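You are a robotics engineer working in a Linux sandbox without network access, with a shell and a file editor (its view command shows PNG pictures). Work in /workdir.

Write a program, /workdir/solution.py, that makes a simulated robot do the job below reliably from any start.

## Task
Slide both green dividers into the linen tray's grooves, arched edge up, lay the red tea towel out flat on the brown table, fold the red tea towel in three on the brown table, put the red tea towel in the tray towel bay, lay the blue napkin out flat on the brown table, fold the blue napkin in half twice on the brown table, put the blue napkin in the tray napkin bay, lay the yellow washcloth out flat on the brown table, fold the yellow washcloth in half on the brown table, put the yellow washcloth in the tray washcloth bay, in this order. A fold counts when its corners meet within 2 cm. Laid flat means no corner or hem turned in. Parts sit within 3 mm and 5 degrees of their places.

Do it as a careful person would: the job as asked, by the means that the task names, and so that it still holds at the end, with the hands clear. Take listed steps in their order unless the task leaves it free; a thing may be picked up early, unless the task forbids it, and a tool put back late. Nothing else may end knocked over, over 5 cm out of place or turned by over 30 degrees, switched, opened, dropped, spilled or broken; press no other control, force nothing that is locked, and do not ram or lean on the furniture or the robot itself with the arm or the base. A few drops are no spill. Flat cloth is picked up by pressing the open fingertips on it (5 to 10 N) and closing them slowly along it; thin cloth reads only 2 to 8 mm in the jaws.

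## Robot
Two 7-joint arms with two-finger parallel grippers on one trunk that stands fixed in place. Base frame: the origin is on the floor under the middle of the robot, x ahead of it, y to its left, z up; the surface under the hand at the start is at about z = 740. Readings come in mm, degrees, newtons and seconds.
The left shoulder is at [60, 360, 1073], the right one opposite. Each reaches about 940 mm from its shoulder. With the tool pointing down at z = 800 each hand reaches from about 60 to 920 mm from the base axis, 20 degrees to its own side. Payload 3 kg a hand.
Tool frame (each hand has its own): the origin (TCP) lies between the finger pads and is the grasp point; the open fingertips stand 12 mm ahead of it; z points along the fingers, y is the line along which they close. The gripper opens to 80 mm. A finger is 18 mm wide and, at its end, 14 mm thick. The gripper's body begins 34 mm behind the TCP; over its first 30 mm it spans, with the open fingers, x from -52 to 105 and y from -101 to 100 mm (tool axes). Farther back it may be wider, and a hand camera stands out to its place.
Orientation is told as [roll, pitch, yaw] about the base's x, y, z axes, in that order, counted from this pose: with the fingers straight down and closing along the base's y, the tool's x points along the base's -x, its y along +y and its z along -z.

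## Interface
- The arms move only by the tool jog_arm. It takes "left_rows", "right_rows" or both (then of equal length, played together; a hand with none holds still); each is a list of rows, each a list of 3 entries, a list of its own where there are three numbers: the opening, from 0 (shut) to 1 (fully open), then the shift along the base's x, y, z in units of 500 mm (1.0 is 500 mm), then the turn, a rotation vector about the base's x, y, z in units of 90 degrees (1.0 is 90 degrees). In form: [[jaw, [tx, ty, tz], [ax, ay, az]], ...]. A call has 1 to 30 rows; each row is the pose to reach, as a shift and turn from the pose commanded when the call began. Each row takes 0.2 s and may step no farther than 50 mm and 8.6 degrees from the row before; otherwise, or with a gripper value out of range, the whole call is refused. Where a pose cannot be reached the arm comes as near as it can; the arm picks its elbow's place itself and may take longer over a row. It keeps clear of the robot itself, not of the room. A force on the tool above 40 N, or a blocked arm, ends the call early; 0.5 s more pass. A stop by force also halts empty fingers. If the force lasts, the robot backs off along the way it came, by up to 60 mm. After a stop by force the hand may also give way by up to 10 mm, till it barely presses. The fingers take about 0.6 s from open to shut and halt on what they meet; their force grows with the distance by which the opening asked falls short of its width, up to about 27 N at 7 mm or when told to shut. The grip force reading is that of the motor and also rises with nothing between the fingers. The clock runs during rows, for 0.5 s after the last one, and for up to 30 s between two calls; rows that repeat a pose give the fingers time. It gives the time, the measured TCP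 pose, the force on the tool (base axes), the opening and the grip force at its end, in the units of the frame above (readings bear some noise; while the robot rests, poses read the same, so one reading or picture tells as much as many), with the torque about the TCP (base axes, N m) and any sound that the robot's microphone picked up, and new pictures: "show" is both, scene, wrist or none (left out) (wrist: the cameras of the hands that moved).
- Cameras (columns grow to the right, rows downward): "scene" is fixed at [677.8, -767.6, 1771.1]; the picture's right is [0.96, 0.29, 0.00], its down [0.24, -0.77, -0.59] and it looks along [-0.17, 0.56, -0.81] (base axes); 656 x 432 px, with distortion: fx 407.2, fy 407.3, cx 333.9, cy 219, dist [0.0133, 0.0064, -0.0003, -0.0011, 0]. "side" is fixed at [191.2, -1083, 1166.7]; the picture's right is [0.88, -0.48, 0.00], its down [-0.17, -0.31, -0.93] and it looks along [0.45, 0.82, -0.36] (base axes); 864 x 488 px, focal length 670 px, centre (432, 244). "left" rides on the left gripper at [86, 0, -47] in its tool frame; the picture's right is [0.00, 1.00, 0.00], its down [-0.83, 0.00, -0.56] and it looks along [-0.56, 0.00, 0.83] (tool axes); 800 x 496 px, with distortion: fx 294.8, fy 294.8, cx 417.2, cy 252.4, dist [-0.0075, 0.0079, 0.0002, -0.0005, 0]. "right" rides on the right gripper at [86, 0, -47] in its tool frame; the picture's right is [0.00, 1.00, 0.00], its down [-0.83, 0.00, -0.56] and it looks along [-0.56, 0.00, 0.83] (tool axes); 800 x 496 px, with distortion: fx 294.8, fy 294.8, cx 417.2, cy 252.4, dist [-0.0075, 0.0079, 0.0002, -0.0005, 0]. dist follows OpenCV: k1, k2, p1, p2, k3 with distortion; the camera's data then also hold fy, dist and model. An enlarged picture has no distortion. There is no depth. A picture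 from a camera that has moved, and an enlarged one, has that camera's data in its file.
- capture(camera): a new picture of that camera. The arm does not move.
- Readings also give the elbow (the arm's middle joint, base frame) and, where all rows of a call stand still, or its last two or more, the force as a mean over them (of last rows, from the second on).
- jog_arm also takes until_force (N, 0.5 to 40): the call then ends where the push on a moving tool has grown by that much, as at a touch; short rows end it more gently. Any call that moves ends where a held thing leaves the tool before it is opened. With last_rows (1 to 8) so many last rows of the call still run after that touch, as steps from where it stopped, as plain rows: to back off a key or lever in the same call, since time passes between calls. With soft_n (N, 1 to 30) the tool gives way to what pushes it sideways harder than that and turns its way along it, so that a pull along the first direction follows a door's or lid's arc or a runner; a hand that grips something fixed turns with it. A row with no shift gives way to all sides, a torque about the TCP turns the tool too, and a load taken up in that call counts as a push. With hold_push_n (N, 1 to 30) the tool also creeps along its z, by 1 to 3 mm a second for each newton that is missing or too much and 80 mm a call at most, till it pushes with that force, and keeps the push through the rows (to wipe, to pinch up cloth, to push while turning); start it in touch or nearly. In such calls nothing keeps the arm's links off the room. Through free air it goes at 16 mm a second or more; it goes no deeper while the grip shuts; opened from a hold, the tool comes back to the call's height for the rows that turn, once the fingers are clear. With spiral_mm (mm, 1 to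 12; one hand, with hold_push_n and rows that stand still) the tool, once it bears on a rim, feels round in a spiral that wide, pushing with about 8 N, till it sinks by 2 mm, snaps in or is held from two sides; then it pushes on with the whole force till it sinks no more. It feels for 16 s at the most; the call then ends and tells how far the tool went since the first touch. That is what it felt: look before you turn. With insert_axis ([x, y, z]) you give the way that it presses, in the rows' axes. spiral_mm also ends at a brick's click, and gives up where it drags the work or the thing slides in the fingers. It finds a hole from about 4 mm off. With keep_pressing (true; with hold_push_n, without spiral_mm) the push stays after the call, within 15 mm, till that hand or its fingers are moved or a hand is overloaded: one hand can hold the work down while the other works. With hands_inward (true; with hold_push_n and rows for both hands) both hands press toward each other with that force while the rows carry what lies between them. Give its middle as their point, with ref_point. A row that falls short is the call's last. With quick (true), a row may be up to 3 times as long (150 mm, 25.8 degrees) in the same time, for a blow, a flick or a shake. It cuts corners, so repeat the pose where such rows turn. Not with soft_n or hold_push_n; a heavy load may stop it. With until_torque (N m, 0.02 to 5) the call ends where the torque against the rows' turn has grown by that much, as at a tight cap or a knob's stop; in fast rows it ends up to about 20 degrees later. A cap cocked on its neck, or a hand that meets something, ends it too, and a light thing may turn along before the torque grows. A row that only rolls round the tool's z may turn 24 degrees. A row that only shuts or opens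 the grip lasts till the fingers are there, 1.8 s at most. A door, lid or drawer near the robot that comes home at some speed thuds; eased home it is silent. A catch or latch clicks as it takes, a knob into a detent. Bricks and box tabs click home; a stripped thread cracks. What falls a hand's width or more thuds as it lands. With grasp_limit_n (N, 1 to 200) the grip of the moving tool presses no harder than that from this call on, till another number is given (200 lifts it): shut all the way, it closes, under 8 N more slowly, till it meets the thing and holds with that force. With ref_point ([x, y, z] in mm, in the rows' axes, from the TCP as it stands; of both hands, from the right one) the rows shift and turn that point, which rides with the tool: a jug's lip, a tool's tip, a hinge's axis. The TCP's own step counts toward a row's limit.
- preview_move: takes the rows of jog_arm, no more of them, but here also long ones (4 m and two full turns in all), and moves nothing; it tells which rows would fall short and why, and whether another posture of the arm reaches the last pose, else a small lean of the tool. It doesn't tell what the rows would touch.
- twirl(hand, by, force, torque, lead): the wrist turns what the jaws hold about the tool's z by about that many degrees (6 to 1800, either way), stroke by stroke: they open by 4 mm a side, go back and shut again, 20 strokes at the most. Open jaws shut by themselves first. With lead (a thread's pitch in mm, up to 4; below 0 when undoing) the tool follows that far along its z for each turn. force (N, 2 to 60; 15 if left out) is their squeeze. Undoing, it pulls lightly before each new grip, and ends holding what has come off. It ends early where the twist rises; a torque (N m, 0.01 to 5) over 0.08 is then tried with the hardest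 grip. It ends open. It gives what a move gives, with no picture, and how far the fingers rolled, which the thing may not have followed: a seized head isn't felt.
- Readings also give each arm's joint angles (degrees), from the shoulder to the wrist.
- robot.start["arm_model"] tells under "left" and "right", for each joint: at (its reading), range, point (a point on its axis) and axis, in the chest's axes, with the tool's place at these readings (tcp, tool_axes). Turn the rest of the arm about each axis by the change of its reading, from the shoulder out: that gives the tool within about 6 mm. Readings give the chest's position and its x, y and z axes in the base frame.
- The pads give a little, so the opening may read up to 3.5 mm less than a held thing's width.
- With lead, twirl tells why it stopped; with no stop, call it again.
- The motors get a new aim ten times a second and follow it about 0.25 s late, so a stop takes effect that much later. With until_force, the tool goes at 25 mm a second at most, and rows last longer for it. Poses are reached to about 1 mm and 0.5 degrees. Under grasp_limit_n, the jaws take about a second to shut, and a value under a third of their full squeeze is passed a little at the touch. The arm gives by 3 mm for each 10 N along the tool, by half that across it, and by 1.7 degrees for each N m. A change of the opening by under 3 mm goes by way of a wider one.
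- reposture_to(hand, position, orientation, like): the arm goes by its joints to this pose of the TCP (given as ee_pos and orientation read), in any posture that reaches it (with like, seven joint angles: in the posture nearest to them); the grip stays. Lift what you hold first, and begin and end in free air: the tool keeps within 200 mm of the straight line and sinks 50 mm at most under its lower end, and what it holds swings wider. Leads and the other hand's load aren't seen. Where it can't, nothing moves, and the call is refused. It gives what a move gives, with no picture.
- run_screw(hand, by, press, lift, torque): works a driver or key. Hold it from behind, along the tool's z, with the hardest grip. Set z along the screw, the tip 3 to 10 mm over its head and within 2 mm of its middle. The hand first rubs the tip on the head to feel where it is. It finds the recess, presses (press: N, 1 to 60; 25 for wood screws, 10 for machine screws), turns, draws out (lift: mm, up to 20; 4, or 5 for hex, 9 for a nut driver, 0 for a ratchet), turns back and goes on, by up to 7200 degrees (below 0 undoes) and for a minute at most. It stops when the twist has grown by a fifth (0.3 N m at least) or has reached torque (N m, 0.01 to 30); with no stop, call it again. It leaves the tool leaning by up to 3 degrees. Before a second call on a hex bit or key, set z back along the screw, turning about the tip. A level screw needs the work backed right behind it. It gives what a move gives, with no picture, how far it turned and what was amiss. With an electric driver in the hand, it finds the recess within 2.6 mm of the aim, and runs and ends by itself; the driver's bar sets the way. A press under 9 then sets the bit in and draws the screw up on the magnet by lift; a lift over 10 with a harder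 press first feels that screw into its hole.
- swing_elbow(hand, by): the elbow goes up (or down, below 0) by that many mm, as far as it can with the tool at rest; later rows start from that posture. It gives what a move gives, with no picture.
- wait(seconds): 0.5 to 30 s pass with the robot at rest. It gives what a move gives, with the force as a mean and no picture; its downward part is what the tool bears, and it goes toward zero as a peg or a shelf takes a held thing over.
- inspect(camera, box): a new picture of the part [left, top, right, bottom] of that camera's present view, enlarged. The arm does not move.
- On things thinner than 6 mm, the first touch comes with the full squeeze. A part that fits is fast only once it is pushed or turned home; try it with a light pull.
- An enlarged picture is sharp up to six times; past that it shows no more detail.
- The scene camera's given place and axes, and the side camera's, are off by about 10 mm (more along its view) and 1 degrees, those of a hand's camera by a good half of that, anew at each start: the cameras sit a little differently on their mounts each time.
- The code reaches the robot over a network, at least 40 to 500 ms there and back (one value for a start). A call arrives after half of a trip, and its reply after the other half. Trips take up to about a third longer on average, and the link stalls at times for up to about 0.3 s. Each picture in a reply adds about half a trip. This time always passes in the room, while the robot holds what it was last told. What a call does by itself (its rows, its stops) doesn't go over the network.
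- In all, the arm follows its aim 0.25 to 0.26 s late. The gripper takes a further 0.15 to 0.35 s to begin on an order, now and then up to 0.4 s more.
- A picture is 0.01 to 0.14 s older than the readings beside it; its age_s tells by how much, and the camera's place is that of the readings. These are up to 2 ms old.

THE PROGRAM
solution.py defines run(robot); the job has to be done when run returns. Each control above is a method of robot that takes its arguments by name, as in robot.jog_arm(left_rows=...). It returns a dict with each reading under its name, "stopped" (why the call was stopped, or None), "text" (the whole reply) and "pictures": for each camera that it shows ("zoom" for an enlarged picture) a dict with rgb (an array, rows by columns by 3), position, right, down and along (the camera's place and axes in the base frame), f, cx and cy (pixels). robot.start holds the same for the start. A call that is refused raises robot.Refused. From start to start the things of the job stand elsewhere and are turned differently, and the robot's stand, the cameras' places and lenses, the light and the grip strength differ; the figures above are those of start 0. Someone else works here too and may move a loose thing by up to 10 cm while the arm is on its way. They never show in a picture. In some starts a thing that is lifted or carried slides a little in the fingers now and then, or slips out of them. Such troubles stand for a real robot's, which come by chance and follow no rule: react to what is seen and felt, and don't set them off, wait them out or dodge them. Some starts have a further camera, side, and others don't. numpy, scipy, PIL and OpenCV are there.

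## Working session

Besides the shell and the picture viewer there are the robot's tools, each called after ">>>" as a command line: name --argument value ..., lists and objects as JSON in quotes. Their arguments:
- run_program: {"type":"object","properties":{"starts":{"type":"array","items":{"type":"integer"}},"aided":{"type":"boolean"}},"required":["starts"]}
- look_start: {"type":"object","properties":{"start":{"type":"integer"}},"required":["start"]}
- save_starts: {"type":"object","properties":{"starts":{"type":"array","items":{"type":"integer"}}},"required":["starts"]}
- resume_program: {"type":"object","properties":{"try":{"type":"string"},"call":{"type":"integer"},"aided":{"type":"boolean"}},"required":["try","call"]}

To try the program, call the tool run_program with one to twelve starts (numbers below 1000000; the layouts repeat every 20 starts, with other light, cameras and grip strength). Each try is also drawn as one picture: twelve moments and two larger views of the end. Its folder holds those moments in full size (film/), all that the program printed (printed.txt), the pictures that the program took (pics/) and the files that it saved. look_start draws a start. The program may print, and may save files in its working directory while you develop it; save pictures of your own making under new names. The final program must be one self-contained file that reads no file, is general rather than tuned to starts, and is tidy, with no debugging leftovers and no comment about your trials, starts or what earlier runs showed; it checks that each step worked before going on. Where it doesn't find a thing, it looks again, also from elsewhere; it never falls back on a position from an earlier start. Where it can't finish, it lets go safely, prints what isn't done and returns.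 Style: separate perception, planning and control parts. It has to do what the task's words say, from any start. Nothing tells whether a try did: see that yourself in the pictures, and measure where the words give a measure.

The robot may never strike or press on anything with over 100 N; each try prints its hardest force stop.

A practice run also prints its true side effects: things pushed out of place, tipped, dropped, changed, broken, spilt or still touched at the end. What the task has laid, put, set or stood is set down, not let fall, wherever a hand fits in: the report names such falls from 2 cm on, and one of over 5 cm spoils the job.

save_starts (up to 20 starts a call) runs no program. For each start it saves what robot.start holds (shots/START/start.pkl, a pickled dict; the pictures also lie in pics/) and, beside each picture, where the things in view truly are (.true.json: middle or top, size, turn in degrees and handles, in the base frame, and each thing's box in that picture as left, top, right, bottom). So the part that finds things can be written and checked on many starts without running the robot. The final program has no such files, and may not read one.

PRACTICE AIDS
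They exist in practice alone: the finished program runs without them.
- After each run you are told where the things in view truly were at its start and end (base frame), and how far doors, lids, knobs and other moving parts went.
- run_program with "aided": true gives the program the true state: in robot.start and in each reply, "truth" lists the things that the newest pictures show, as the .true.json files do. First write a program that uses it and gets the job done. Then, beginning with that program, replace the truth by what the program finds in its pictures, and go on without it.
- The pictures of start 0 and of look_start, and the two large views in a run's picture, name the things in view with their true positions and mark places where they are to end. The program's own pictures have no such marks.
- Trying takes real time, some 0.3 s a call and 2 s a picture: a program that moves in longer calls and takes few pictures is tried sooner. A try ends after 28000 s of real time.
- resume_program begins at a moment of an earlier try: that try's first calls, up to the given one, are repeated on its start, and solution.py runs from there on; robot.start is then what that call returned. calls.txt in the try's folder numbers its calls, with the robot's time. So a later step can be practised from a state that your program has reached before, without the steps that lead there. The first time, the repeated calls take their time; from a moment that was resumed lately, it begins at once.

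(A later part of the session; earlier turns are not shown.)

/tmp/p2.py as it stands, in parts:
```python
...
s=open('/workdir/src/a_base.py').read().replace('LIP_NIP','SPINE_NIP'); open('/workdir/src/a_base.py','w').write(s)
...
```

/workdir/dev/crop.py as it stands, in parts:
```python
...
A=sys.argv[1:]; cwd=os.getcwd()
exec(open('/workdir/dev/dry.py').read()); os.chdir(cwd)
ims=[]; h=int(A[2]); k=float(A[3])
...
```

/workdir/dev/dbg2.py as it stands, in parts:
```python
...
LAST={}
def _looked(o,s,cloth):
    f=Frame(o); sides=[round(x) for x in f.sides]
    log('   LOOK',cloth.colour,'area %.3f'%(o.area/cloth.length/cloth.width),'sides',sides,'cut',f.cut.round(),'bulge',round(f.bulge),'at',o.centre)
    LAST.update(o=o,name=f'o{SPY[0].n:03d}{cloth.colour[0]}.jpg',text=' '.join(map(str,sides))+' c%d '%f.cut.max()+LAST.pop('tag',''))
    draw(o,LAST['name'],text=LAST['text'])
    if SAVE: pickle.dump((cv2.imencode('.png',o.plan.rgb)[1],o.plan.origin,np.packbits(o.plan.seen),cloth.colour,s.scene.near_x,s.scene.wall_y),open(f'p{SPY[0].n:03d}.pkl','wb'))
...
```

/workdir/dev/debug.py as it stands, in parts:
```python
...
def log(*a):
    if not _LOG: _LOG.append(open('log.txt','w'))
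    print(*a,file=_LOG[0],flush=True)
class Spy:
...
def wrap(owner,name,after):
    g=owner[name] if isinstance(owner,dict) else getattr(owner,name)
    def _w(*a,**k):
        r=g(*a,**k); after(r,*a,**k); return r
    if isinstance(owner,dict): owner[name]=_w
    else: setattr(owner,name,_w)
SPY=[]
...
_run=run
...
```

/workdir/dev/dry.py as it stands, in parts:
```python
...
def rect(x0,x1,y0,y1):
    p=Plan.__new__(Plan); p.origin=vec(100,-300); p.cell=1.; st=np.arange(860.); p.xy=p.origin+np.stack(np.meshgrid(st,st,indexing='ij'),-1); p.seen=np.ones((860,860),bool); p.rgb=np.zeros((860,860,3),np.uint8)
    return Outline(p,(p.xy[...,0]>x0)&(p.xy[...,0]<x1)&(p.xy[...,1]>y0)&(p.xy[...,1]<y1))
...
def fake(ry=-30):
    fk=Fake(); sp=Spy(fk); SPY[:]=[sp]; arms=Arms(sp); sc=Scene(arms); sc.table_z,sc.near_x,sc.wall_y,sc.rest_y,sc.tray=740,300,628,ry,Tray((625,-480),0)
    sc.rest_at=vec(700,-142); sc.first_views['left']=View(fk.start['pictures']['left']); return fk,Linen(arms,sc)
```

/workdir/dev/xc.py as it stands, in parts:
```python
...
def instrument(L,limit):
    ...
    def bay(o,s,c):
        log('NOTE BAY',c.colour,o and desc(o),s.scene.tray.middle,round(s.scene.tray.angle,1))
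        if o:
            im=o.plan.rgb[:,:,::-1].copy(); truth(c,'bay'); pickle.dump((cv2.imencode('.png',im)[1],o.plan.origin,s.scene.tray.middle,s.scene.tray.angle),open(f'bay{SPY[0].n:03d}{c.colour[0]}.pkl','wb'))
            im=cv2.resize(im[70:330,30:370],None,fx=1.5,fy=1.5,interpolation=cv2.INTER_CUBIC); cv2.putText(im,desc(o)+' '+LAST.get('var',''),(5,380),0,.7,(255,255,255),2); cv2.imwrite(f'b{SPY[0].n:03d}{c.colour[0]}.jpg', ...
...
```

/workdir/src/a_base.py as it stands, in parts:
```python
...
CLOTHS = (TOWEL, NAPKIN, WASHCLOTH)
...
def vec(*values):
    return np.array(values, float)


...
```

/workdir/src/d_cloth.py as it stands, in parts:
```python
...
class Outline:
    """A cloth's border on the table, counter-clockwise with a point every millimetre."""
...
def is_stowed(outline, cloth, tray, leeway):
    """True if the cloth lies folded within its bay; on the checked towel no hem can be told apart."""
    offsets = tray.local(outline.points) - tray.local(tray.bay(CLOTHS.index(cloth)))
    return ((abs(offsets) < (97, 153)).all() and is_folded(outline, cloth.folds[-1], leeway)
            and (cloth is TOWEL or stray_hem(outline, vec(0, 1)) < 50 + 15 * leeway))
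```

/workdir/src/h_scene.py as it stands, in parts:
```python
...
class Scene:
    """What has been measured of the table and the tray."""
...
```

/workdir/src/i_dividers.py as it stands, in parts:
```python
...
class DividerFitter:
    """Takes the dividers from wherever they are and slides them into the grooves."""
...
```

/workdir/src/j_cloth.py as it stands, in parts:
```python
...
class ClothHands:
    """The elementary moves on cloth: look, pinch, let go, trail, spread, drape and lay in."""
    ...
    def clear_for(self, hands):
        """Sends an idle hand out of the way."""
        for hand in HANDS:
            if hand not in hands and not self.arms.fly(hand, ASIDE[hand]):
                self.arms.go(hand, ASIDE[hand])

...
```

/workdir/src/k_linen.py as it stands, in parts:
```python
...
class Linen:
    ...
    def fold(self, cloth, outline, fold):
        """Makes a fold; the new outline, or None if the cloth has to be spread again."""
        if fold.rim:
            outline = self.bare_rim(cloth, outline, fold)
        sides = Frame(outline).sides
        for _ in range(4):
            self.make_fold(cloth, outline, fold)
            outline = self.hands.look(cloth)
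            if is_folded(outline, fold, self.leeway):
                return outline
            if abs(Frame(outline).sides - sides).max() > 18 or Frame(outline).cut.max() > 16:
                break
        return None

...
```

```bash
cd /workdir; sed -i 's/(abs(offsets) < (97, 153))/(abs(offsets) < (100, 160))/; s/< 50 + 15 \* leeway/< 105 + 10 * leeway/' src/d_cloth.py
cat > dev/x21.py <<'E'
TIME_LIMIT=5600
class Cut(BaseException): pass
def _now(): return os.stat('log.txt').st_mtime
def EXP(robot,key):
    log('start',time.time(),time.monotonic()); t0=_now(); ga=Spy.__getattr__; END=[min(t0+6150,HARD if 0<HARD-t0<8000 else 1e18)]
    def guarded(s,name):
        if _now()>END[0]: raise Cut()
        return ga(s,name)
    Spy.__getattr__=guarded; LL=[]
    def made(r,L,*a):
        LL.append(L); instrument(L,0); log('NOTE dividers t=%d real=%d'%(L.arms.reading['t'],_now()-t0),L.scene.table_z,L.scene.near_x,L.scene.wall_y,L.scene.rest_y)
    wrap(Linen,'__init__',made)
    wrap(Linen,'stow',lambda r,s,c,o: log('NOTE STOW',c.colour,r,'t=%d real=%d'%(s.arms.reading['t'],_now()-t0)))
    wrap(globals(),'stray_hem',lambda r,*a: log('NOTE hem',r))
    try: _run(robot)
    except Cut: log('NOTE cut'); print('cut off by the practice time guard')
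    log('NOTE end real=%d'%(_now()-t0),[c.colour for c in LL[0].waiting] if LL else None)
E
echo "HARD=$(date -d '19:36' +%s)" >> dev/x21.py
dev/build.sh dev/xc.py dev/x21.py; sed -i 's/return fk,Linen(arms,sc)/return fk,Linen(arms,sc,1e18)/' dev/dry.py
cat > /tmp/d8.py <<'E'
exec(open('/workdir/dev/dry.py').read())
fk,L=fake(); state={}; sc=L.scene
fk.r.update(left_ft_torque=[0,0,0],right_ft_torque=[0,0,0])
class R(Exception): pass
fk.Refused=R; SPY[0].Refused=R
def lk(s,c):
    tag=LAST.get('tag') or ('B' if not state.get((c,'first')) else None); state[c,'first']=1
    if sys._getframe(1).f_code.co_name=='bare_rim': tag='F2'
    R={('red',None):(355,775,10,262),('red','F3'):(472,612,10,262),('blue',None):(352,642,10,300),('blue','F2'):(405,700,20,168),('blue','F4'):(515,662,76,224),('yellow',None):(352,612,10,270),('yellow','F2'):(342,476,-130,130)}
    o=rect(*R.get((c.colour,tag),(400,600,50,300))); _looked(o,s,c); return o
def lb(s,c):
    s.clear_for(['right']); n=state[c]=state.get(c,0)+1
    if n in(1,3,4): return None
    b=s.scene.tray.bay(CLOTHS.index(c)); e=vec(*c.folds[-1].extent)/2*(0.7 if n==2 else 1)
    o=rect(500-e[0],500+e[0],-e[1],e[1]); p=o.plan; p.origin=p.origin+b-(500,0); p.xy=p.xy+b-(500,0); return Outline(p,o.mask)
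SAVE=False; ClothHands.look=lk; ClothHands.look_in_bay=lb; ClothHands.outline_in=lambda *a:None
def sv(s): a=s.arms; s.__dict__.update(sc.__dict__); s.arms=a
Scene.survey=sv; DividerFitter.fit_both=lambda s:None
EXP(SPY[0],0); print(round(fk.r['t']),len(fk.worst),*fk.worst[:14],sep='\n  ')
E
cd /tmp; time python3 d8.py; grep NOTE log.txt
```

```text
Traceback (most recent call last):
  File "/tmp/d8.py", line 19, in <module>
    EXP(SPY[0],0); print(round(fk.r['t']),len(fk.worst),*fk.worst[:14],sep='\n  ')
    ~~~^^^^^^^^^^
  File "<string>", line 2286, in EXP
  File "<string>", line 2113, in run
  File "<string>", line 1486, in __init__
KeyError: 'right'

real	0m1.376s
user	0m1.321s
sys	0m0.207s
```

```bash
cd /workdir; for c in red blue yellow; do echo $c; grep -h "LOOK $c area \(0.9[5-9]\|1.0\)" runs/03[2-5]*/log.txt | sed 's/.*area//; s/ at .*//' | tail -22; done
```

```text
red
 0.991 sides [255, 412, 253, 409] cut [1. 7. 2. 2.] bulge 8
 0.965 sides [414, 254, 397, 248] cut [ 4.  3.  0. 13.] bulge 13
 0.994 sides [259, 408, 254, 410] cut [7. 3. 4. 0.] bulge 8
 0.986 sides [415, 251, 409, 254] cut [ 7.  0. 12.  3.] bulge 11
 0.999 sides [257, 415, 254, 411] cut [9. 1. 8. 2.] bulge 10
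 0.975 sides [255, 409, 248, 408] cut [5. 0. 7. 0.] bulge 13
 0.961 sides [393, 251, 404, 253] cut [0. 3. 0. 9.] bulge 17
 0.999 sides [255, 411, 254, 414] cut [0. 6. 0. 3.] bulge 4
 0.971 sides [411, 248, 405, 252] cut [1. 6. 0. 9.] bulge 9
 0.987 sides [255, 411, 255, 404] cut [0. 5. 4. 6.] bulge 8
 0.997 sides [254, 409, 258, 411] cut [11.  0.  3.  0.] bulge 10
blue
 1.024 sides [297, 292, 292, 291] cut [5. 1. 5. 2.] bulge 6
 0.999 sides [295, 280, 291, 289] cut [3. 0. 4. 3.] bulge 7
 1.011 sides [291, 292, 290, 289] cut [4. 4. 5. 2.] bulge 5
 1.001 sides [289, 288, 290, 290] cut [4. 1. 2. 3.] bulge 4
 0.988 sides [287, 289, 293, 280] cut [6. 2. 1. 3.] bulge 6
 1.005 sides [286, 290, 291, 292] cut [3. 2. 6. 0.] bulge 6
 1.019 sides [290, 293, 296, 291] cut [3. 2. 5. 3.] bulge 4
 0.998 sides [293, 277, 290, 294] cut [2. 5. 4. 3.] bulge 13
 1.018 sides [295, 291, 292, 292] cut [ 4.  1.  3. 10.] bulge 11
 0.961 sides [306, 299, 252, 281] cut [ 9.  2.  0. 12.] bulge 35
 0.996 sides [286, 293, 299, 278] cut [5. 2. 4. 5.] bulge 7
 1.009 sides [288, 288, 292, 293] cut [2. 0. 4. 5.] bulge 6
 1.007 sides [289, 294, 288, 289] cut [4. 0. 2. 2.] bulge 5
 0.987 sides [296, 281, 281, 291] cut [8. 0. 6. 8.] bulge 11
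 0.993 sides [294, 280, 287, 290] cut [4. 0. 3. 4.] bulge 11
 0.992 sides [291, 286, 290, 285] cut [5. 2. 4. 6.] bulge 7
 1.006 sides [289, 289, 296, 285] cut [4. 2. 0. 4.] bulge 5
 0.980 sides [292, 279, 295, 277] cut [4. 5. 3. 3.] bulge 14
 0.997 sides [287, 284, 293, 289] cut [4. 1. 4. 2.] bulge 5
 1.021 sides [286, 291, 296, 297] cut [1. 0. 6. 7.] bulge 6
 0.974 sides [288, 279, 285, 287] cut [4. 0. 4. 8.] bulge 12
 1.008 sides [286, 286, 296, 290] cut [5. 1. 1. 0.] bulge 9
yellow
 1.018 sides [269, 258, 263, 255] cut [6. 1. 0. 3.] bulge 6
 1.032 sides [262, 267, 256, 267] cut [4. 3. 0. 4.] bulge 5
 1.024 sides [271, 259, 261, 257] cut [3. 0. 2. 2.] bulge 5
 0.987 sides [277, 239, 253, 262] cut [ 3.  0.  2. 11.] bulge 15
 1.013 sides [249, 264, 259, 271] cut [ 3. 10.  0.  4.] bulge 12
 1.016 sides [252, 264, 258, 271] cut [4. 8. 0. 4.] bulge 12
 1.038 sides [270, 257, 268, 262] cut [4. 0. 6. 5.] bulge 5
 1.018 sides [266, 267, 250, 263] cut [4. 0. 4. 6.] bulge 6
 1.027 sides [271, 257, 266, 257] cut [6. 0. 4. 6.] bulge 6
```

```bash
cd /workdir; sed -n 1480,1490p solution.py; cat src/h_scene.py
```

```text
        self.arms, self.scene = arms, scene
        self.floor_z = scene.table_z + TRAY_FLOOR
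        self.rim_z = scene.table_z + TRAY_RIM
        self.carry_z = self.rim_z + 35
        self.clear_spot = vec(scene.near_x + 160, -20)
        self.filled = []
        self.hints = [spot for spot, _ in GreenShapes(scene.first_views["right"]).patches(self.rim_z)]

    def fit_both(self):
        for side in (1, -1):
            for attempt in range(10):

# ======================================================================================
# Control: looking round
# ======================================================================================

HOME = {"left": Pose(vec(380, 430, 1080), tool()), "right": Pose(vec(380, -430, 1080), tool())}
SURVEY_AT = {"left": vec(540, 250, NOMINAL_TABLE), "right": vec(600, -400, NOMINAL_TABLE)}
SURVEY_VIEWS = ((330, -45, 30), (330, -35, 0), (330, 35, 0), (330, 45, 30), (450, 0, 25))


class Scene:
    """What has been measured of the table and the tray."""

    def __init__(self, arms):
        self.arms = arms
        self.table_z = self.near_x = self.wall_y = self.tray = self.rest_at = self.rest_y = None
        self.first_views = {}

    def survey(self):
        """Calibrates both hand cameras on their halves of the table, and measures the table."""
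        pictures = {hand: [] for hand in HANDS}
        for shift in (0, -60):
            for height, yaw, pitch in SURVEY_VIEWS:
                self.arms.move({hand: [viewpoint(SURVEY_AT[hand] + (shift, 0, 0), height, sign * yaw, pitch)]
                                for hand, sign in zip(HANDS, (-1, 1))}, hold=2, show="wrist")
                for hand in HANDS:
                    pictures[hand].append(self.arms.reading["pictures"].get(hand)
                                          or self.arms.picture(hand))
            results = {hand: calibrate(pictures[hand], SURVEY_AT[hand]) for hand in HANDS}
            if all(mount is not None for mount, _ in results.values()):
                break
        else:
            raise Unfinished("the hand cameras found too little to calibrate on")
        for hand in HANDS:
            self.arms.mount[hand] = results[hand][0]
            self.first_views[hand] = View(pictures[hand][-1], results[hand][0])
        view = self.first_views["left"]
        self.table_z = table_height(results["left"][1])
        self.near_x = table_edge(view, self.table_z, 0, (180, 420), (-100, 500))
        self.wall_y = table_edge(view, self.table_z, 1, (500, 780), (self.near_x + 20, self.near_x + 400))
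        self.find_tray(self.first_views["right"])

    def find_tray(self, view=None):
        """Searches the right half of the table for the tray, from several places if need be."""
        rim_z = self.table_z + TRAY_RIM
        for shift in ((0, 0), (0, -120), (-100, 0), (0, 140)):
            if view is None:
                pose = overhead("right", SURVEY_AT["right"] + (*shift, 0), 450, 0, 25)
                view = self.arms.view_from("right", pose)
            tray = fit_tray(view, rim_z, search_tray(view, rim_z))
            if tray and self.tray:
                self.tray = Tray(tray.middle, tray.angle + 180 * (tray.along @ self.tray.along < 0))
            elif tray:
                self.tray = orient_tray(view, self.table_z + TRAY_FLOOR, tray)
            if tray:
                return
            view = None
        raise Unfinished("the tray was not found")

    def view_tray(self, spot_of, height, zoom):
        """A view from above a spot of the tray, on which the tray's pose is measured anew."""
        rim_z = self.table_z + TRAY_RIM
        for _ in range(3):
            facing = 180 + (self.tray.angle + 90) % 180 - 90
            pose = overhead("right", lifted(spot_of(self.tray), rim_z), height, facing)
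            view = self.arms.view_from("right", pose, zoom)
            tray = fit_tray(view, rim_z, self.tray)
            if tray:
                self.tray = tray
                return view
            self.find_tray()
        raise Unfinished("the tray could not be measured")
```

```bash
cd /tmp; sed -i 's/^Scene.survey=sv;/sc.first_views["right"]=sc.first_views["left"]; Scene.survey=sv;/' d8.py; time python3 d8.py; grep NOTE log.txt
```

```text
629
  0
NOTE dividers t=2 real=0 740 300 628 -30
NOTE FLAT red 250 418 250 418 c0 b0 B418x250 t=67
NOTE FOLD red 3 True 250 138 250 138 c0 b0 B138x250 t=102
NOTE BAY red None [ 625. -480.] 0
NOTE BAY red 178 96 178 96 c0 b0 B96x178 [ 625. -480.] 0
NOTE BAY red None [ 625. -480.] 0
NOTE STOW red False t=156 real=1
NOTE FLAT red 250 418 250 418 c0 b0 B418x250 t=182
NOTE FOLD red 3 True 250 138 250 138 c0 b0 B138x250 t=217
NOTE BAY red None [ 625. -480.] 0
NOTE BAY red 256 136 256 136 c0 b0 B136x256 [ 625. -480.] 0
NOTE STOW red True t=253 real=2
NOTE FLAT blue 288 288 288 288 c0 b0 B288x288 t=253
NOTE FOLD blue 2 True 146 293 146 293 c0 b0 B293x146 t=277
NOTE FOLD blue 4 True 146 145 146 145 c0 b0 B145x146 t=323
NOTE BAY blue None [ 625. -480.] 0
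NOTE BAY blue 102 102 102 102 c0 b0 B102x102 [ 625. -480.] 0
NOTE BAY blue None [ 625. -480.] 0
NOTE STOW blue False t=370 real=4
NOTE FLAT blue 288 288 288 288 c0 b0 B288x288 t=394
NOTE FOLD blue 2 True 146 293 146 293 c0 b0 B293x146 t=418
NOTE FOLD blue 4 True 146 145 146 145 c0 b0 B145x146 t=464
NOTE BAY blue None [ 625. -480.] 0
NOTE BAY blue 146 146 146 146 c0 b0 B146x146 [ 625. -480.] 0
NOTE hem 0
NOTE STOW blue True t=492 real=6
NOTE FLAT yellow 258 258 258 258 c0 b0 B258x258 t=492
NOTE FOLD yellow 2 True 258 132 258 132 c0 b0 B132x258 t=518
NOTE BAY yellow None [ 625. -480.] 0
NOTE BAY yellow 182 92 182 92 c0 b0 B92x182 [ 625. -480.] 0
NOTE BAY yellow None [ 625. -480.] 0
NOTE STOW yellow False t=558 real=6
NOTE FLAT yellow 258 258 258 258 c0 b0 B258x258 t=582
NOTE FOLD yellow 2 True 258 132 258 132 c0 b0 B132x258 t=607
NOTE BAY yellow None [ 625. -480.] 0
NOTE BAY yellow 260 130 260 130 c0 b0 B130x260 [ 625. -480.] 0
NOTE hem 0
NOTE STOW yellow True t=628 real=8
NOTE end real=8 []
real	0m10.178s
user	0m9.705s
sys	0m0.403s
```

>>> run_program --starts '[100,102,103,104,106,109,111,112,113,115,116,118]'

```text
start 100: the program ran to its end; ended at 1665 s after 535 calls; force stops 1, the hardest at 40 N; side effects: none; picture: runs/036_start100/film.png
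truly, at the start (base frame, mm): tray divider middle [779.0, -143.0, 771.0], turned 1.0 degrees; tray divider middle [827.0, -142.0, 771.0], turned 1.0 degrees; red tea towel middle [449.0, 341.0, 761.0]; brown table top [655.0, -60.0, 740.0], turned 90.0 degrees; tray towel bay top [434.0, -480.0, 748.0], turned 90.0 degrees; blue napkin middle [675.0, 374.0, 756.0]; tray napkin bay top [625.0, -480.0, 748.0], turned 90.0 degrees; yellow washcloth middle [716.0, 123.0, 758.0]; tray washcloth bay top [817.0, -480.0, 748.0], turned 90.0 degrees; slotted rest middle [803.0, -142.0, 750.0], turned -89.0 degrees; linen tray middle [625.0, -480.0, 762.0], turned 0.0 degrees
truly, at the end (base frame, mm): tray divider middle [724.0, -481.0, 774.0], turned 0.0 degrees; tray divider middle [527.0, -480.0, 774.0], turned 0.0 degrees; red tea towel middle [440.0, -493.0, 752.0]; brown table top [655.0, -60.0, 740.0], turned 90.0 degrees; tray towel bay top [434.0, -480.0, 748.0], turned 90.0 degrees; blue napkin middle [625.0, -471.0, 751.0]; tray napkin bay top [625.0, -480.0, 748.0], turned 90.0 degrees; yellow washcloth middle [818.0, -491.0, 755.0]; tray washcloth bay top [817.0, -480.0, 748.0], turned 90.0 degrees; linen tray middle [625.0, -480.0, 762.0], turned 0.0 degrees; slotted rest middle [803.0, -142.0, 750.0], turned -89.0 degrees

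start 102: the program ran to its end; ended at 2096 s after 821 calls; force stops 0; side effects: pressed on panelling with the arm or base; picture: runs/036_start102/film.png
truly, at the start (base frame, mm): tray divider middle [682.0, -152.0, 771.0], turned 24.0 degrees; tray divider middle [726.0, -133.0, 771.0], turned 24.0 degrees; red tea towel middle [449.0, 341.0, 761.0]; brown table top [655.0, -60.0, 740.0], turned 90.0 degrees; tray towel bay top [434.0, -480.0, 748.0], turned 90.0 degrees; blue napkin middle [675.0, 374.0, 756.0]; tray napkin bay top [625.0, -480.0, 748.0], turned 90.0 degrees; yellow washcloth middle [716.0, 123.0, 758.0]; tray washcloth bay top [817.0, -480.0, 748.0], turned 90.0 degrees; slotted rest middle [704.0, -142.0, 750.0], turned -66.0 degrees; linen tray middle [625.0, -480.0, 762.0], turned 0.0 degrees
truly, at the end (base frame, mm): tray divider middle [724.0, -478.0, 774.0], turned 0.0 degrees; tray divider middle [528.0, -480.0, 774.0], turned 0.0 degrees; red tea towel middle [440.0, -481.0, 752.0]; brown table top [655.0, -60.0, 740.0], turned 90.0 degrees; tray towel bay top [434.0, -479.0, 748.0], turned 90.0 degrees; blue napkin middle [618.0, -470.0, 751.0]; tray napkin bay top [625.0, -479.0, 748.0], turned 90.0 degrees; yellow washcloth middle [822.0, -488.0, 755.0]; tray washcloth bay top [817.0, -479.0, 748.0], turned 90.0 degrees; linen tray middle [625.0, -479.0, 762.0], turned 0.0 degrees; slotted rest middle [703.0, -143.0, 750.0], turned -66.0 degrees

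start 103: the program ran to its end; ended at 1463 s after 517 calls; force stops 0; side effects: none; picture: runs/036_start103/film.png
truly, at the start (base frame, mm): tray divider middle [645.0, -118.0, 771.0], turned 0.0 degrees; tray divider middle [693.0, -117.0, 771.0], turned 0.0 degrees; red tea towel middle [449.0, 341.0, 761.0]; brown table top [655.0, -60.0, 740.0], turned 90.0 degrees; tray towel bay top [434.0, -480.0, 748.0], turned 90.0 degrees; blue napkin middle [675.0, 374.0, 756.0]; tray napkin bay top [625.0, -480.0, 748.0], turned 90.0 degrees; yellow washcloth middle [716.0, 123.0, 758.0]; tray washcloth bay top [817.0, -480.0, 748.0], turned 90.0 degrees; slotted rest middle [669.0, -117.0, 750.0], turned -90.0 degrees; linen tray middle [625.0, -480.0, 762.0], turned 0.0 degrees
truly, at the end (base frame, mm): tray divider middle [724.0, -479.0, 774.0], turned 0.0 degrees; tray divider middle [528.0, -480.0, 774.0], turned 0.0 degrees; red tea towel middle [440.0, -477.0, 752.0]; brown table top [655.0, -60.0, 740.0], turned 90.0 degrees; tray towel bay top [434.0, -480.0, 748.0], turned 90.0 degrees; blue napkin middle [625.0, -470.0, 751.0]; tray napkin bay top [625.0, -480.0, 748.0], turned 90.0 degrees; yellow washcloth middle [812.0, -485.0, 755.0]; tray washcloth bay top [817.0, -480.0, 748.0], turned 90.0 degrees; linen tray middle [625.0, -480.0, 762.0], turned 0.0 degrees

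start 104: the program ran to its end; ended at 2019 s after 725 calls; force stops 1, the hardest at 40 N; side effects: none; picture: runs/036_start104/film.png
truly, at the start (base frame, mm): tray divider middle [729.0, -74.0, 771.0], turned -1.0 degrees; tray divider middle [777.0, -75.0, 771.0], turned -1.0 degrees; red tea towel middle [399.0, 391.0, 761.0]; brown table top [605.0, -10.0, 740.0], turned 90.0 degrees; tray towel bay top [384.0, -430.0, 748.0], turned 90.0 degrees; blue napkin middle [625.0, 424.0, 756.0]; tray napkin bay top [575.0, -430.0, 748.0], turned 90.0 degrees; yellow washcloth middle [666.0, 173.0, 758.0]; tray washcloth bay top [767.0, -430.0, 748.0], turned 90.0 degrees; linen tray middle [575.0, -430.0, 762.0], turned 0.0 degrees; slotted rest middle [753.0, -74.0, 750.0], turned -91.0 degrees
truly, at the end (base frame, mm): tray divider middle [674.0, -430.0, 774.0], turned 0.0 degrees; tray divider middle [478.0, -430.0, 774.0], turned 0.0 degrees; red tea towel middle [481.0, 253.0, 742.0]; brown table top [605.0, -10.0, 740.0], turned 90.0 degrees; tray towel bay top [384.0, -430.0, 748.0], turned 90.0 degrees; blue napkin middle [717.0, 600.0, 757.0]; tray napkin bay top [575.0, -430.0, 748.0], turned 90.0 degrees; yellow washcloth middle [648.0, 525.0, 760.0]; tray washcloth bay top [767.0, -430.0, 748.0], turned 90.0 degrees; linen tray middle [575.0, -430.0, 762.0], turned 0.0 degrees
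Stopped: the time is up. Not done: fold and stow the red tea towel; fold and stow the blue napkin; fold and stow the yellow washcloth.

start 106: the program ran to its end; ended at 1205 s after 451 calls; force stops 0; side effects: none; picture: runs/036_start106/film.png
truly, at the start (base frame, mm): tray divider middle [775.0, -142.0, 771.0], turned 16.0 degrees; tray divider middle [821.0, -129.0, 771.0], turned 16.0 degrees; red tea towel middle [449.0, 341.0, 761.0]; brown table top [655.0, -60.0, 740.0], turned 90.0 degrees; tray towel bay top [434.0, -480.0, 748.0], turned 90.0 degrees; blue napkin middle [675.0, 374.0, 756.0]; tray napkin bay top [625.0, -480.0, 748.0], turned 90.0 degrees; yellow washcloth middle [716.0, 123.0, 758.0]; tray washcloth bay top [817.0, -480.0, 748.0], turned 90.0 degrees; linen tray middle [625.0, -480.0, 762.0], turned 0.0 degrees; slotted rest middle [798.0, -136.0, 750.0], turned -74.0 degrees
truly, at the end (base frame, mm): tray divider middle [724.0, -480.0, 774.0], turned 0.0 degrees; tray divider middle [528.0, -480.0, 774.0], turned 0.0 degrees; red tea towel middle [442.0, -477.0, 752.0]; brown table top [655.0, -60.0, 740.0], turned 90.0 degrees; tray towel bay top [434.0, -480.0, 748.0], turned 90.0 degrees; blue napkin middle [624.0, -471.0, 751.0]; tray napkin bay top [625.0, -480.0, 748.0], turned 90.0 degrees; yellow washcloth middle [816.0, -490.0, 755.0]; tray washcloth bay top [817.0, -480.0, 748.0], turned 90.0 degrees; linen tray middle [625.0, -480.0, 762.0], turned 0.0 degrees; slotted rest middle [801.0, -135.0, 750.0], turned -74.0 degrees

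start 109: the program ran to its end; ended at 2120 s after 724 calls; force stops 2, the hardest at 40 N; side effects: none; picture: runs/036_start109/film.png
truly, at the start (base frame, mm): tray divider middle [700.0, -127.0, 771.0], turned -20.0 degrees; tray divider middle [745.0, -143.0, 771.0], turned -20.0 degrees; red tea towel middle [449.0, 340.0, 761.0]; brown table top [655.0, -60.0, 740.0], turned 90.0 degrees; tray towel bay top [434.0, -480.0, 748.0], turned 90.0 degrees; blue napkin middle [675.0, 374.0, 756.0]; tray napkin bay top [625.0, -480.0, 748.0], turned 90.0 degrees; yellow washcloth middle [716.0, 122.0, 758.0]; tray washcloth bay top [817.0, -480.0, 748.0], turned 90.0 degrees; slotted rest middle [722.0, -135.0, 750.0], turned -110.0 degrees; linen tray middle [625.0, -480.0, 762.0], turned 0.0 degrees
truly, at the end (base frame, mm): tray divider middle [724.0, -481.0, 774.0], turned 0.0 degrees; tray divider middle [528.0, -480.0, 774.0], turned 0.0 degrees; red tea towel middle [442.0, -480.0, 752.0]; brown table top [655.0, -60.0, 740.0], turned 90.0 degrees; tray towel bay top [434.0, -480.0, 748.0], turned 90.0 degrees; blue napkin middle [439.0, 213.0, 748.0]; tray napkin bay top [625.0, -480.0, 748.0], turned 90.0 degrees; yellow washcloth middle [453.0, 488.0, 757.0]; tray washcloth bay top [817.0, -480.0, 748.0], turned 90.0 degrees; linen tray middle [625.0, -480.0, 762.0], turned 0.0 degrees
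Stopped: the time is up. Not done: fold and stow the blue napkin; fold and stow the yellow washcloth.

start 111: the program ran to its end; ended at 2249 s after 775 calls; force stops 0; side effects: none; picture: runs/036_start111/film.png
truly, at the start (base frame, mm): tray divider middle [762.0, -142.0, 771.0], turned 16.0 degrees; tray divider middle [808.0, -129.0, 771.0], turned 16.0 degrees; red tea towel middle [449.0, 341.0, 761.0]; brown table top [655.0, -60.0, 740.0], turned 90.0 degrees; tray towel bay top [434.0, -480.0, 748.0], turned 90.0 degrees; blue napkin middle [675.0, 374.0, 756.0]; tray napkin bay top [625.0, -480.0, 748.0], turned 90.0 degrees; yellow washcloth middle [716.0, 123.0, 758.0]; tray washcloth bay top [817.0, -480.0, 748.0], turned 90.0 degrees; linen tray middle [625.0, -480.0, 762.0], turned 0.0 degrees; slotted rest middle [785.0, -136.0, 750.0], turned -74.0 degrees
truly, at the end (base frame, mm): tray divider middle [723.0, -480.0, 774.0], turned 0.0 degrees; tray divider middle [527.0, -481.0, 774.0], turned 0.0 degrees; red tea towel middle [437.0, -481.0, 751.0]; brown table top [655.0, -60.0, 740.0], turned 90.0 degrees; tray towel bay top [433.0, -480.0, 748.0], turned 90.0 degrees; blue napkin middle [512.0, 163.0, 748.0]; tray napkin bay top [624.0, -480.0, 748.0], turned 90.0 degrees; yellow washcloth middle [451.0, 492.0, 761.0]; tray washcloth bay top [816.0, -479.0, 748.0], turned 90.0 degrees; linen tray middle [624.0, -480.0, 762.0], turned 0.0 degrees
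Stopped: the time is up. Not done: fold and stow the blue napkin; fold and stow the yellow washcloth.

start 112: the program ran to its end; ended at 2140 s after 757 calls; force stops 2, the hardest at 40 N; side effects: none; picture: runs/036_start112/film.png
truly, at the start (base frame, mm): tray divider middle [650.0, -158.0, 771.0], turned -1.0 degrees; tray divider middle [698.0, -159.0, 771.0], turned -1.0 degrees; red tea towel middle [449.0, 341.0, 761.0]; brown table top [655.0, -60.0, 740.0], turned 90.0 degrees; tray towel bay top [434.0, -480.0, 748.0], turned 90.0 degrees; blue napkin middle [675.0, 374.0, 756.0]; tray napkin bay top [625.0, -480.0, 748.0], turned 90.0 degrees; yellow washcloth middle [716.0, 123.0, 758.0]; tray washcloth bay top [817.0, -480.0, 748.0], turned 90.0 degrees; slotted rest middle [674.0, -158.0, 750.0], turned -91.0 degrees; linen tray middle [625.0, -480.0, 762.0], turned 0.0 degrees
truly, at the end (base frame, mm): tray divider middle [724.0, -481.0, 774.0], turned 0.0 degrees; tray divider middle [528.0, -481.0, 774.0], turned 0.0 degrees; red tea towel middle [438.0, -482.0, 752.0]; brown table top [655.0, -60.0, 740.0], turned 90.0 degrees; tray towel bay top [434.0, -480.0, 748.0], turned 90.0 degrees; blue napkin middle [624.0, -483.0, 752.0]; tray napkin bay top [625.0, -480.0, 748.0], turned 90.0 degrees; yellow washcloth middle [821.0, -485.0, 754.0]; tray washcloth bay top [817.0, -480.0, 748.0], turned 90.0 degrees; linen tray middle [625.0, -480.0, 762.0], turned 0.0 degrees; slotted rest middle [674.0, -158.0, 750.0], turned -91.0 degrees

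start 113: the program ran to its end; ended at 1550 s after 564 calls; force stops 1, the hardest at 40 N; side effects: guest towel on the floor; picture: runs/036_start113/film.png
truly, at the start (base frame, mm): tray divider middle [690.0, -80.0, 771.0], turned -11.0 degrees; tray divider middle [737.0, -89.0, 771.0], turned -11.0 degrees; red tea towel middle [399.0, 391.0, 761.0]; brown table top [605.0, -10.0, 740.0], turned 90.0 degrees; tray towel bay top [384.0, -430.0, 748.0], turned 90.0 degrees; blue napkin middle [625.0, 424.0, 756.0]; tray napkin bay top [575.0, -430.0, 748.0], turned 90.0 degrees; yellow washcloth middle [666.0, 173.0, 758.0]; tray washcloth bay top [767.0, -430.0, 748.0], turned 90.0 degrees; slotted rest middle [713.0, -85.0, 750.0], turned -101.0 degrees; linen tray middle [575.0, -430.0, 762.0], turned 0.0 degrees
truly, at the end (base frame, mm): tray divider middle [641.0, -434.0, 774.0], turned -2.0 degrees; tray divider middle [445.0, -429.0, 774.0], turned -2.0 degrees; red tea towel middle [254.0, 238.0, 21.0]; brown table top [605.0, -10.0, 740.0], turned 90.0 degrees; tray towel bay top [351.0, -424.0, 748.0], turned 88.0 degrees; blue napkin middle [649.0, 550.0, 757.0]; tray napkin bay top [543.0, -431.0, 748.0], turned 88.0 degrees; yellow washcloth middle [409.0, 527.0, 761.0]; tray washcloth bay top [734.0, -438.0, 748.0], turned 88.0 degrees
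Stopped: the red tea towel was not found. Not done: fold and stow the red tea towel; fold and stow the blue napkin; fold and stow the yellow washcloth.

start 115: the program ran to its end; ended at 2098 s after 729 calls; force stops 0; side effects: none; picture: runs/036_start115/film.png
truly, at the start (base frame, mm): tray divider middle [719.0, -132.0, 771.0], turned -6.0 degrees; tray divider middle [767.0, -137.0, 771.0], turned -6.0 degrees; red tea towel middle [449.0, 340.0, 761.0]; brown table top [655.0, -60.0, 740.0], turned 90.0 degrees; tray towel bay top [434.0, -480.0, 748.0], turned 90.0 degrees; blue napkin middle [675.0, 374.0, 756.0]; tray napkin bay top [625.0, -480.0, 748.0], turned 90.0 degrees; yellow washcloth middle [716.0, 122.0, 758.0]; tray washcloth bay top [817.0, -480.0, 748.0], turned 90.0 degrees; linen tray middle [625.0, -480.0, 762.0], turned 0.0 degrees; slotted rest middle [743.0, -135.0, 750.0], turned -96.0 degrees
truly, at the end (base frame, mm): tray divider middle [723.0, -481.0, 774.0], turned 0.0 degrees; tray divider middle [527.0, -481.0, 774.0], turned 0.0 degrees; red tea towel middle [435.0, -475.0, 752.0]; brown table top [655.0, -60.0, 740.0], turned 90.0 degrees; tray towel bay top [433.0, -480.0, 748.0], turned 90.0 degrees; blue napkin middle [495.0, 162.0, 742.0]; tray napkin bay top [625.0, -480.0, 748.0], turned 90.0 degrees; yellow washcloth middle [455.0, 480.0, 764.0]; tray washcloth bay top [816.0, -480.0, 748.0], turned 90.0 degrees; linen tray middle [625.0, -480.0, 762.0], turned 0.0 degrees
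Stopped: the time is up. Not done: fold and stow the blue napkin; fold and stow the yellow washcloth.

start 116: the program ran to its end; ended at 934 s after 356 calls; force stops 0; side effects: none; picture: runs/036_start116/film.png
truly, at the start (base frame, mm): tray divider middle [715.0, -157.0, 771.0], turned 27.0 degrees; tray divider middle [758.0, -136.0, 771.0], turned 27.0 degrees; red tea towel middle [449.0, 341.0, 761.0]; brown table top [655.0, -60.0, 740.0], turned 90.0 degrees; tray towel bay top [434.0, -480.0, 748.0], turned 90.0 degrees; blue napkin middle [675.0, 374.0, 756.0]; tray napkin bay top [625.0, -480.0, 748.0], turned 90.0 degrees; yellow washcloth middle [716.0, 123.0, 758.0]; tray washcloth bay top [817.0, -480.0, 748.0], turned 90.0 degrees; slotted rest middle [737.0, -146.0, 750.0], turned -63.0 degrees; linen tray middle [625.0, -480.0, 762.0], turned 0.0 degrees
truly, at the end (base frame, mm): tray divider middle [724.0, -480.0, 774.0], turned 0.0 degrees; tray divider middle [528.0, -480.0, 774.0], turned 0.0 degrees; red tea towel middle [442.0, -487.0, 751.0]; brown table top [655.0, -60.0, 740.0], turned 90.0 degrees; tray towel bay top [434.0, -480.0, 748.0], turned 90.0 degrees; blue napkin middle [623.0, -483.0, 751.0]; tray napkin bay top [625.0, -480.0, 748.0], turned 90.0 degrees; yellow washcloth middle [812.0, -486.0, 754.0]; tray washcloth bay top [817.0, -480.0, 748.0], turned 90.0 degrees; linen tray middle [625.0, -480.0, 762.0], turned 0.0 degrees; slotted rest middle [736.0, -146.0, 750.0], turned -64.0 degrees

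start 118: the program ran to its end; ended at 104 s after 53 calls; force stops 0; side effects: none; picture: runs/036_start118/film.png
truly, at the start (base frame, mm): tray divider middle [683.0, -117.0, 771.0], turned -26.0 degrees; tray divider middle [726.0, -138.0, 771.0], turned -26.0 degrees; red tea towel middle [449.0, 340.0, 761.0]; brown table top [655.0, -60.0, 740.0], turned 90.0 degrees; tray towel bay top [434.0, -480.0, 748.0], turned 90.0 degrees; blue napkin middle [675.0, 374.0, 756.0]; tray napkin bay top [625.0, -480.0, 748.0], turned 90.0 degrees; yellow washcloth middle [716.0, 122.0, 758.0]; tray washcloth bay top [817.0, -480.0, 748.0], turned 90.0 degrees; slotted rest middle [705.0, -128.0, 750.0], turned -116.0 degrees; linen tray middle [625.0, -480.0, 762.0], turned 0.0 degrees
truly, at the end (base frame, mm): tray divider middle [724.0, -481.0, 774.0], turned 0.0 degrees; tray divider middle [726.0, -138.0, 771.0], turned -26.0 degrees; red tea towel middle [449.0, 340.0, 761.0]; brown table top [655.0, -60.0, 740.0], turned 90.0 degrees; tray towel bay top [434.0, -480.0, 748.0], turned 90.0 degrees; blue napkin middle [675.0, 374.0, 756.0]; tray napkin bay top [625.0, -480.0, 748.0], turned 90.0 degrees; yellow washcloth middle [716.0, 122.0, 758.0]; tray washcloth bay top [817.0, -480.0, 748.0], turned 90.0 degrees; linen tray middle [625.0, -480.0, 762.0], turned 0.0 degrees
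Stopped: the tray could not be measured. Not done: fit the dividers; fold and stow the red tea towel; fold and stow the blue napkin; fold and stow the yellow washcloth.
```

```bash
cd /workdir; cp -r src dev/src_036; cp solution.py dev/solution_036.py; cat src/*.py > solution.py; for s in 100 102 103 104 106 109 111 112 113 115 116; do echo "== $s"; grep NOTE runs/036_start$s/log.txt | grep -v 'NOTE re\|None \[' | sed 's/NOTE //; s/ \[.*//; s/ B[0-9x]*//' | cut -c1-60 | paste -sd'|'; done; tail -12 runs/036_start118/log.txt | cut -c1-200
```

```text
== 100
dividers t=140 real=330 740.255826107992 295.0 631.0 -51.854|FLAT red 256 413 253 415 c4 b4 t=563|FOLD red 3 True 258 136 262 138 c3 b4 t=622|BAY red 244 133 260 138 c4 b5|STOW red True t=682 real=1834|FLAT blue 292 283 289 293 c6 b7 t=870|FOLD blue 2 True 147 291 147 297 c8 b6 t=919|FOLD blue 4 True 148 156 152 144 c10 b8 t=1008|BAY blue 148 148 141 148 c4 b4|hem 0|STOW blue True t=1057 real=2897|FLAT yellow 262 266 261 270 c6 b5 t=1241|FOLD yellow 2 True 264 136 265 136 c5 b5 t=1282|BAY yellow 264 145 258 128 c11 b11|STOW yellow False t=1376 real=3615|FLAT yellow 271 257 265 259 c4 b5 t=1549|FOLD yellow 2 True 274 130 273 133 c5 b5 t=1595|BAY yellow 275 134 262 127 c11 b11|hem 0|STOW yellow True t=1664 real=4289|end real=4289
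== 102
dividers t=452 real=1197 740.0794094065579 295.0 634.0 -43.7|FLAT red 259 418 256 406 c9 b8 t=779|FOLD red 3 True 258 136 262 137 c3 b4 t=830|BAY red 253 130 255 133 c2 b8|STOW red True t=885 real=2378|FLAT blue 289 282 296 291 c2 b6 t=1097|FOLD blue 2 True 146 294 149 298 c5 b5 t=1143|FOLD blue 4 True 150 149 148 152 c4 b4 t=1219|BAY blue 153 143 140 145 c8 b9|hem 106|STOW blue False t=1288 real=3674|FLAT blue 295 289 291 288 c9 b9 t=1684|FOLD blue 2 True 150 296 150 301 c8 b7 t=1729|FOLD blue 4 True 152 152 148 152 c5 b4 t=1804|BAY blue 151 142 144 148 c6 b8|hem 0|STOW blue True t=1850 real=5060|FLAT yellow 262 271 262 270 c4 b3 t=2001|FOLD yellow 2 True 266 140 266 136 c4 b5 t=2043|BAY yellow 263 141 256 129 c14 b14|hem 0|STOW yellow True t=2095 real=5565|end real=5565
== 103
dividers t=140 real=342 740.1769778435387 296.0 631.0 -26.35|FLAT red 256 409 253 407 c6 b8 t=371|FOLD red 3 True 258 138 260 138 c2 b4 t=424|BAY red 252 134 257 133 c1 b4|STOW red True t=482 real=1429|FLAT blue 294 296 295 288 c6 b4 t=823|FOLD blue 2 True 148 295 149 298 c4 b3 t=868|FOLD blue 4 True 150 146 146 153 c7 b5 t=942|BAY blue 144 144 146 147 c5 b4|hem 0|STOW blue True t=984 real=2801|FLAT yellow 271 251 266 253 c7 b10 t=1105|FOLD yellow 2 False 279 127 273 127 c6 b7 t=1150|FLAT yellow 261 262 254 268 c7 b8 t=1370|FOLD yellow 2 True 261 134 264 137 c5 b5 t=1406|BAY yellow 255 141 254 127 c4 b5|hem 0|STOW yellow True t=1462 real=3835|end real=3835
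== 104
dividers t=121 real=301 739.3328434961477 248.0 681.0 16.247|FLAT red 256 413 257 409 c13 b12 t=664|FOLD red 3 True 264 135 259 139 c5 b6 t=716|BAY red 249 141 260 129 c18 b17|STOW red False t=791 real=2196|FLAT red 258 411 250 405 c10 b9 t=1339|FOLD red 3 False 261 132 258 142 c7 b14 t=1394|end real=5630
== 106
dividers t=116 real=301 740.3915771030938 296.0 633.0 -37.47|FLAT red 258 413 255 408 c5 b8 t=486|FOLD red 3 True 260 138 262 136 c3 b3 t=536|BAY red 253 129 258 135 c5 b7|STOW red True t=585 real=1642|FLAT blue 290 290 289 296 c7 b9 t=668|FOLD blue 2 True 149 293 147 301 c4 b4 t=709|FOLD blue 4 True 150 153 149 150 c3 b3 t=784|BAY blue 151 141 143 148 c8 b9|hem 0|STOW blue True t=830 real=2198|FLAT yellow 269 255 268 261 c5 b6 t=1117|FOLD yellow 2 True 275 126 274 130 c3 b16 t=1151|BAY yellow 274 130 261 125 c14 b13|hem 0|STOW yellow True t=1205 real=3080|end real=3080
== 109
dividers t=119 real=298 740.2675981038421 298.0 630.0 -35.98|FLAT red 255 412 255 411 c5 b6 t=345|FOLD red 3 False 272 145 279 137 c16 b16 t=401|FLAT red 255 405 255 406 c3 b6 t=632|FOLD red 3 False 260 138 260 149 c12 b16 t=683|FLAT red 252 405 251 417 c5 b10 t=929|FOLD red 3 True 256 134 265 137 c5 b4 t=985|BAY red 266 142 246 145 c19 b20|STOW red False t=1068 real=3040|FLAT red 255 411 254 411 c8 b12 t=1655|FOLD red 3 True 256 135 261 139 c3 b4 t=1700|BAY red 253 132 258 142 c3 b6|STOW red True t=1751 real=4793|FLAT blue 298 291 288 283 c6 b5 t=1958|FOLD blue 2 True 148 295 144 295 c6 b4 t=2005|FOLD blue 4 False 173 150 140 175 c25 b22 t=2083|end real=5684
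== 111
dividers t=116 real=290 739.5463449328679 297.0 632.0 -37.83|FLAT red 257 411 255 412 c5 b10 t=546|FOLD red 3 False 261 133 263 149 c12 b14 t=598|FLAT red 257 407 257 409 c7 b8 t=996|FOLD red 3 True 258 136 263 146 c8 b10 t=1048|BAY red 255 144 259 132 c3 b4|STOW red True t=1101 real=3100|FLAT blue 293 292 291 292 c5 b5 t=1278|FOLD blue 2 True 149 297 150 299 c5 b6 t=1327|FOLD blue 4 True 149 153 148 151 c5 b6 t=1404|STOW blue False t=1452 real=4057|FLAT blue 290 283 292 293 c6 b10 t=1659|FOLD blue 2 True 149 301 146 299 c5 b6 t=1704|FOLD blue 4 False 163 176 144 161 c26 b27 t=1778|FLAT blue 295 288 293 291 c5 b8 t=2118|FOLD blue 2 True 149 296 150 298 c7 b5 t=2162|FOLD blue 4 False 164 159 144 158 c22 b17 t=2245|end real=5980
== 112
dividers t=119 real=285 740.404255840754 298.0 630.0 -67.207|FLAT red 257 411 252 405 c7 b6 t=843|FOLD red 3 True 256 134 264 145 c8 b12 t=889|BAY red 253 131 263 136 c5 b4|STOW red True t=942 real=2735|FLAT blue 294 280 287 287 c9 b10 t=1215|FOLD blue 2 True 152 295 139 291 c6 b8 t=1256|FOLD blue 4 True 150 152 147 147 c6 b6 t=1330|BAY blue 143 150 147 152 c12 b12|hem 106|STOW blue False t=1402 real=4064|FLAT blue 289 288 292 287 c7 b5 t=1766|FOLD blue 2 True 144 298 148 296 c4 b4 t=1811|FOLD blue 4 True 151 153 146 150 c6 b7 t=1887|BAY blue 147 142 143 147 c7 b7|hem 75|STOW blue True t=1932 real=5365|FLAT yellow 268 253 262 252 c7 b8 t=2047|FOLD yellow 2 True 272 124 261 131 c12 b9 t=2086|BAY yellow 268 124 263 127 c5 b5|hem 0|STOW yellow True t=2140 real=5851|end real=5851
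== 113
dividers t=132 real=325 740.7259295680165 247.0 681.0 12.253|FLAT red 257 411 253 410 c8 b5 t=421|FOLD red 3 True 260 133 261 140 c4 b5 t=469|BAY red 248 120 265 122 c3 b8|STOW red False t=558 real=1572|FLAT red 254 414 255 414 c9 b9 t=1207|FOLD red 3 True 265 142 263 136 c8 b9 t=1262|BAY red 256 139 257 164 c36 b39|STOW red False t=1339 real=3743|end real=4320
== 115
dividers t=117 real=298 740.9485547044294 298.0 630.0 -40.40|FLAT red 257 413 256 409 c9 b10 t=402|FOLD red 3 True 259 135 261 135 c1 b4 t=452|BAY red 256 149 245 143 c17 b17|STOW red False t=541 real=1595|FLAT red 254 408 255 412 c7 b7 t=1169|FOLD red 3 True 261 132 264 142 c6 b7 t=1220|BAY red 253 133 264 132 c4 b4|STOW red True t=1276 real=3705|FLAT blue 293 283 293 289 c4 b7 t=1523|FOLD blue 2 True 148 292 149 296 c4 b5 t=1568|FOLD blue 4 True 152 153 149 149 c4 b4 t=1653|BAY blue 151 137 144 151 c9 b9|hem 622|STOW blue False t=1724 real=4887|end real=5670
== 116
dividers t=114 real=286 739.9575230147999 297.0 632.0 -48.45|FLAT red 258 412 252 413 c6 b6 t=323|FOLD red 3 True 259 136 261 136 c2 b2 t=368|BAY red 256 135 258 135 c2 b4|STOW red True t=420 real=1198|FLAT blue 291 294 294 291 c6 b6 t=573|FOLD blue 2 True 149 295 148 301 c5 b5 t=617|FOLD blue 4 True 148 152 150 151 c5 b6 t=691|BAY blue 145 142 150 153 c11 b11|hem 0|STOW blue True t=731 real=1980|FLAT yellow 258 269 257 270 c4 b4 t=846|FOLD yellow 2 True 262 137 265 137 c4 b5 t=882|BAY yellow 261 137 254 133 c6 b5|hem 0|STOW yellow True t=933 real=2354|end real=2354
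[46] find_tray<view_tray t=95.3  r:[587.6,-399.3,1111.0][0.4,25.2,0.2] F[-0.8  0.5 -0.9] w79.7 g0.1 J[-4,12,1,95,-1,99,-4] E[206,-373,1363]
[47] capture find_tray<view_tray
    TRAY (array([ 625.2, -481. ]), np.float64(0.25))
[48] fly<view_tray t=98.1 hand posi orie like  l:[379.4,429.6,1080.3][0.1,0.0,-0.1] F[ 0.8  0.  -0.5] w79.8 g0.0 J[8,-43,-18,154,-13,68,0] E[-93,407,1357] r:[566.5,-480.4,960.8][0.0,31.9,0.2] F[ 0.   
[49] view_tray<look_at_groove t=99.4  r:[565.6,-481.5,959.3][0.0,31.9,0.2] F[-0.4  0.7  0.1] w79.7 g0.1 J[-11,21,-1,104,-6,86,-9] E[244,-400,1340]
[50] inspect view_tray<look_at_groove
    TRAY None
[51] fly<find_tray t=101.5 hand posi orie like  l:[379.2,429.6,1080.4][0.1,0.1,-0.1] F[ 0.2  0.1 -0.2] w79.8 g0.1 J[8,-43,-18,154,-13,68,0] E[-97,407,1354] r:[587.0,-400.4,1111.4][-0.3,25.0,-0.1] F[-1
[52] find_tray<view_tray t=102.8  r:[587.1,-400.2,1110.9][0.3,25.0,0.2] F[-0.2  0.4  0.5] w79.7 g0.1 J[-6,12,3,95,-2,98,-3] E[207,-374,1367]
[53] capture find_tray<view_tray
    TRAY (array([ 625.4, -481.2]), np.float64(0.24))
NOTE end real=253 None
```

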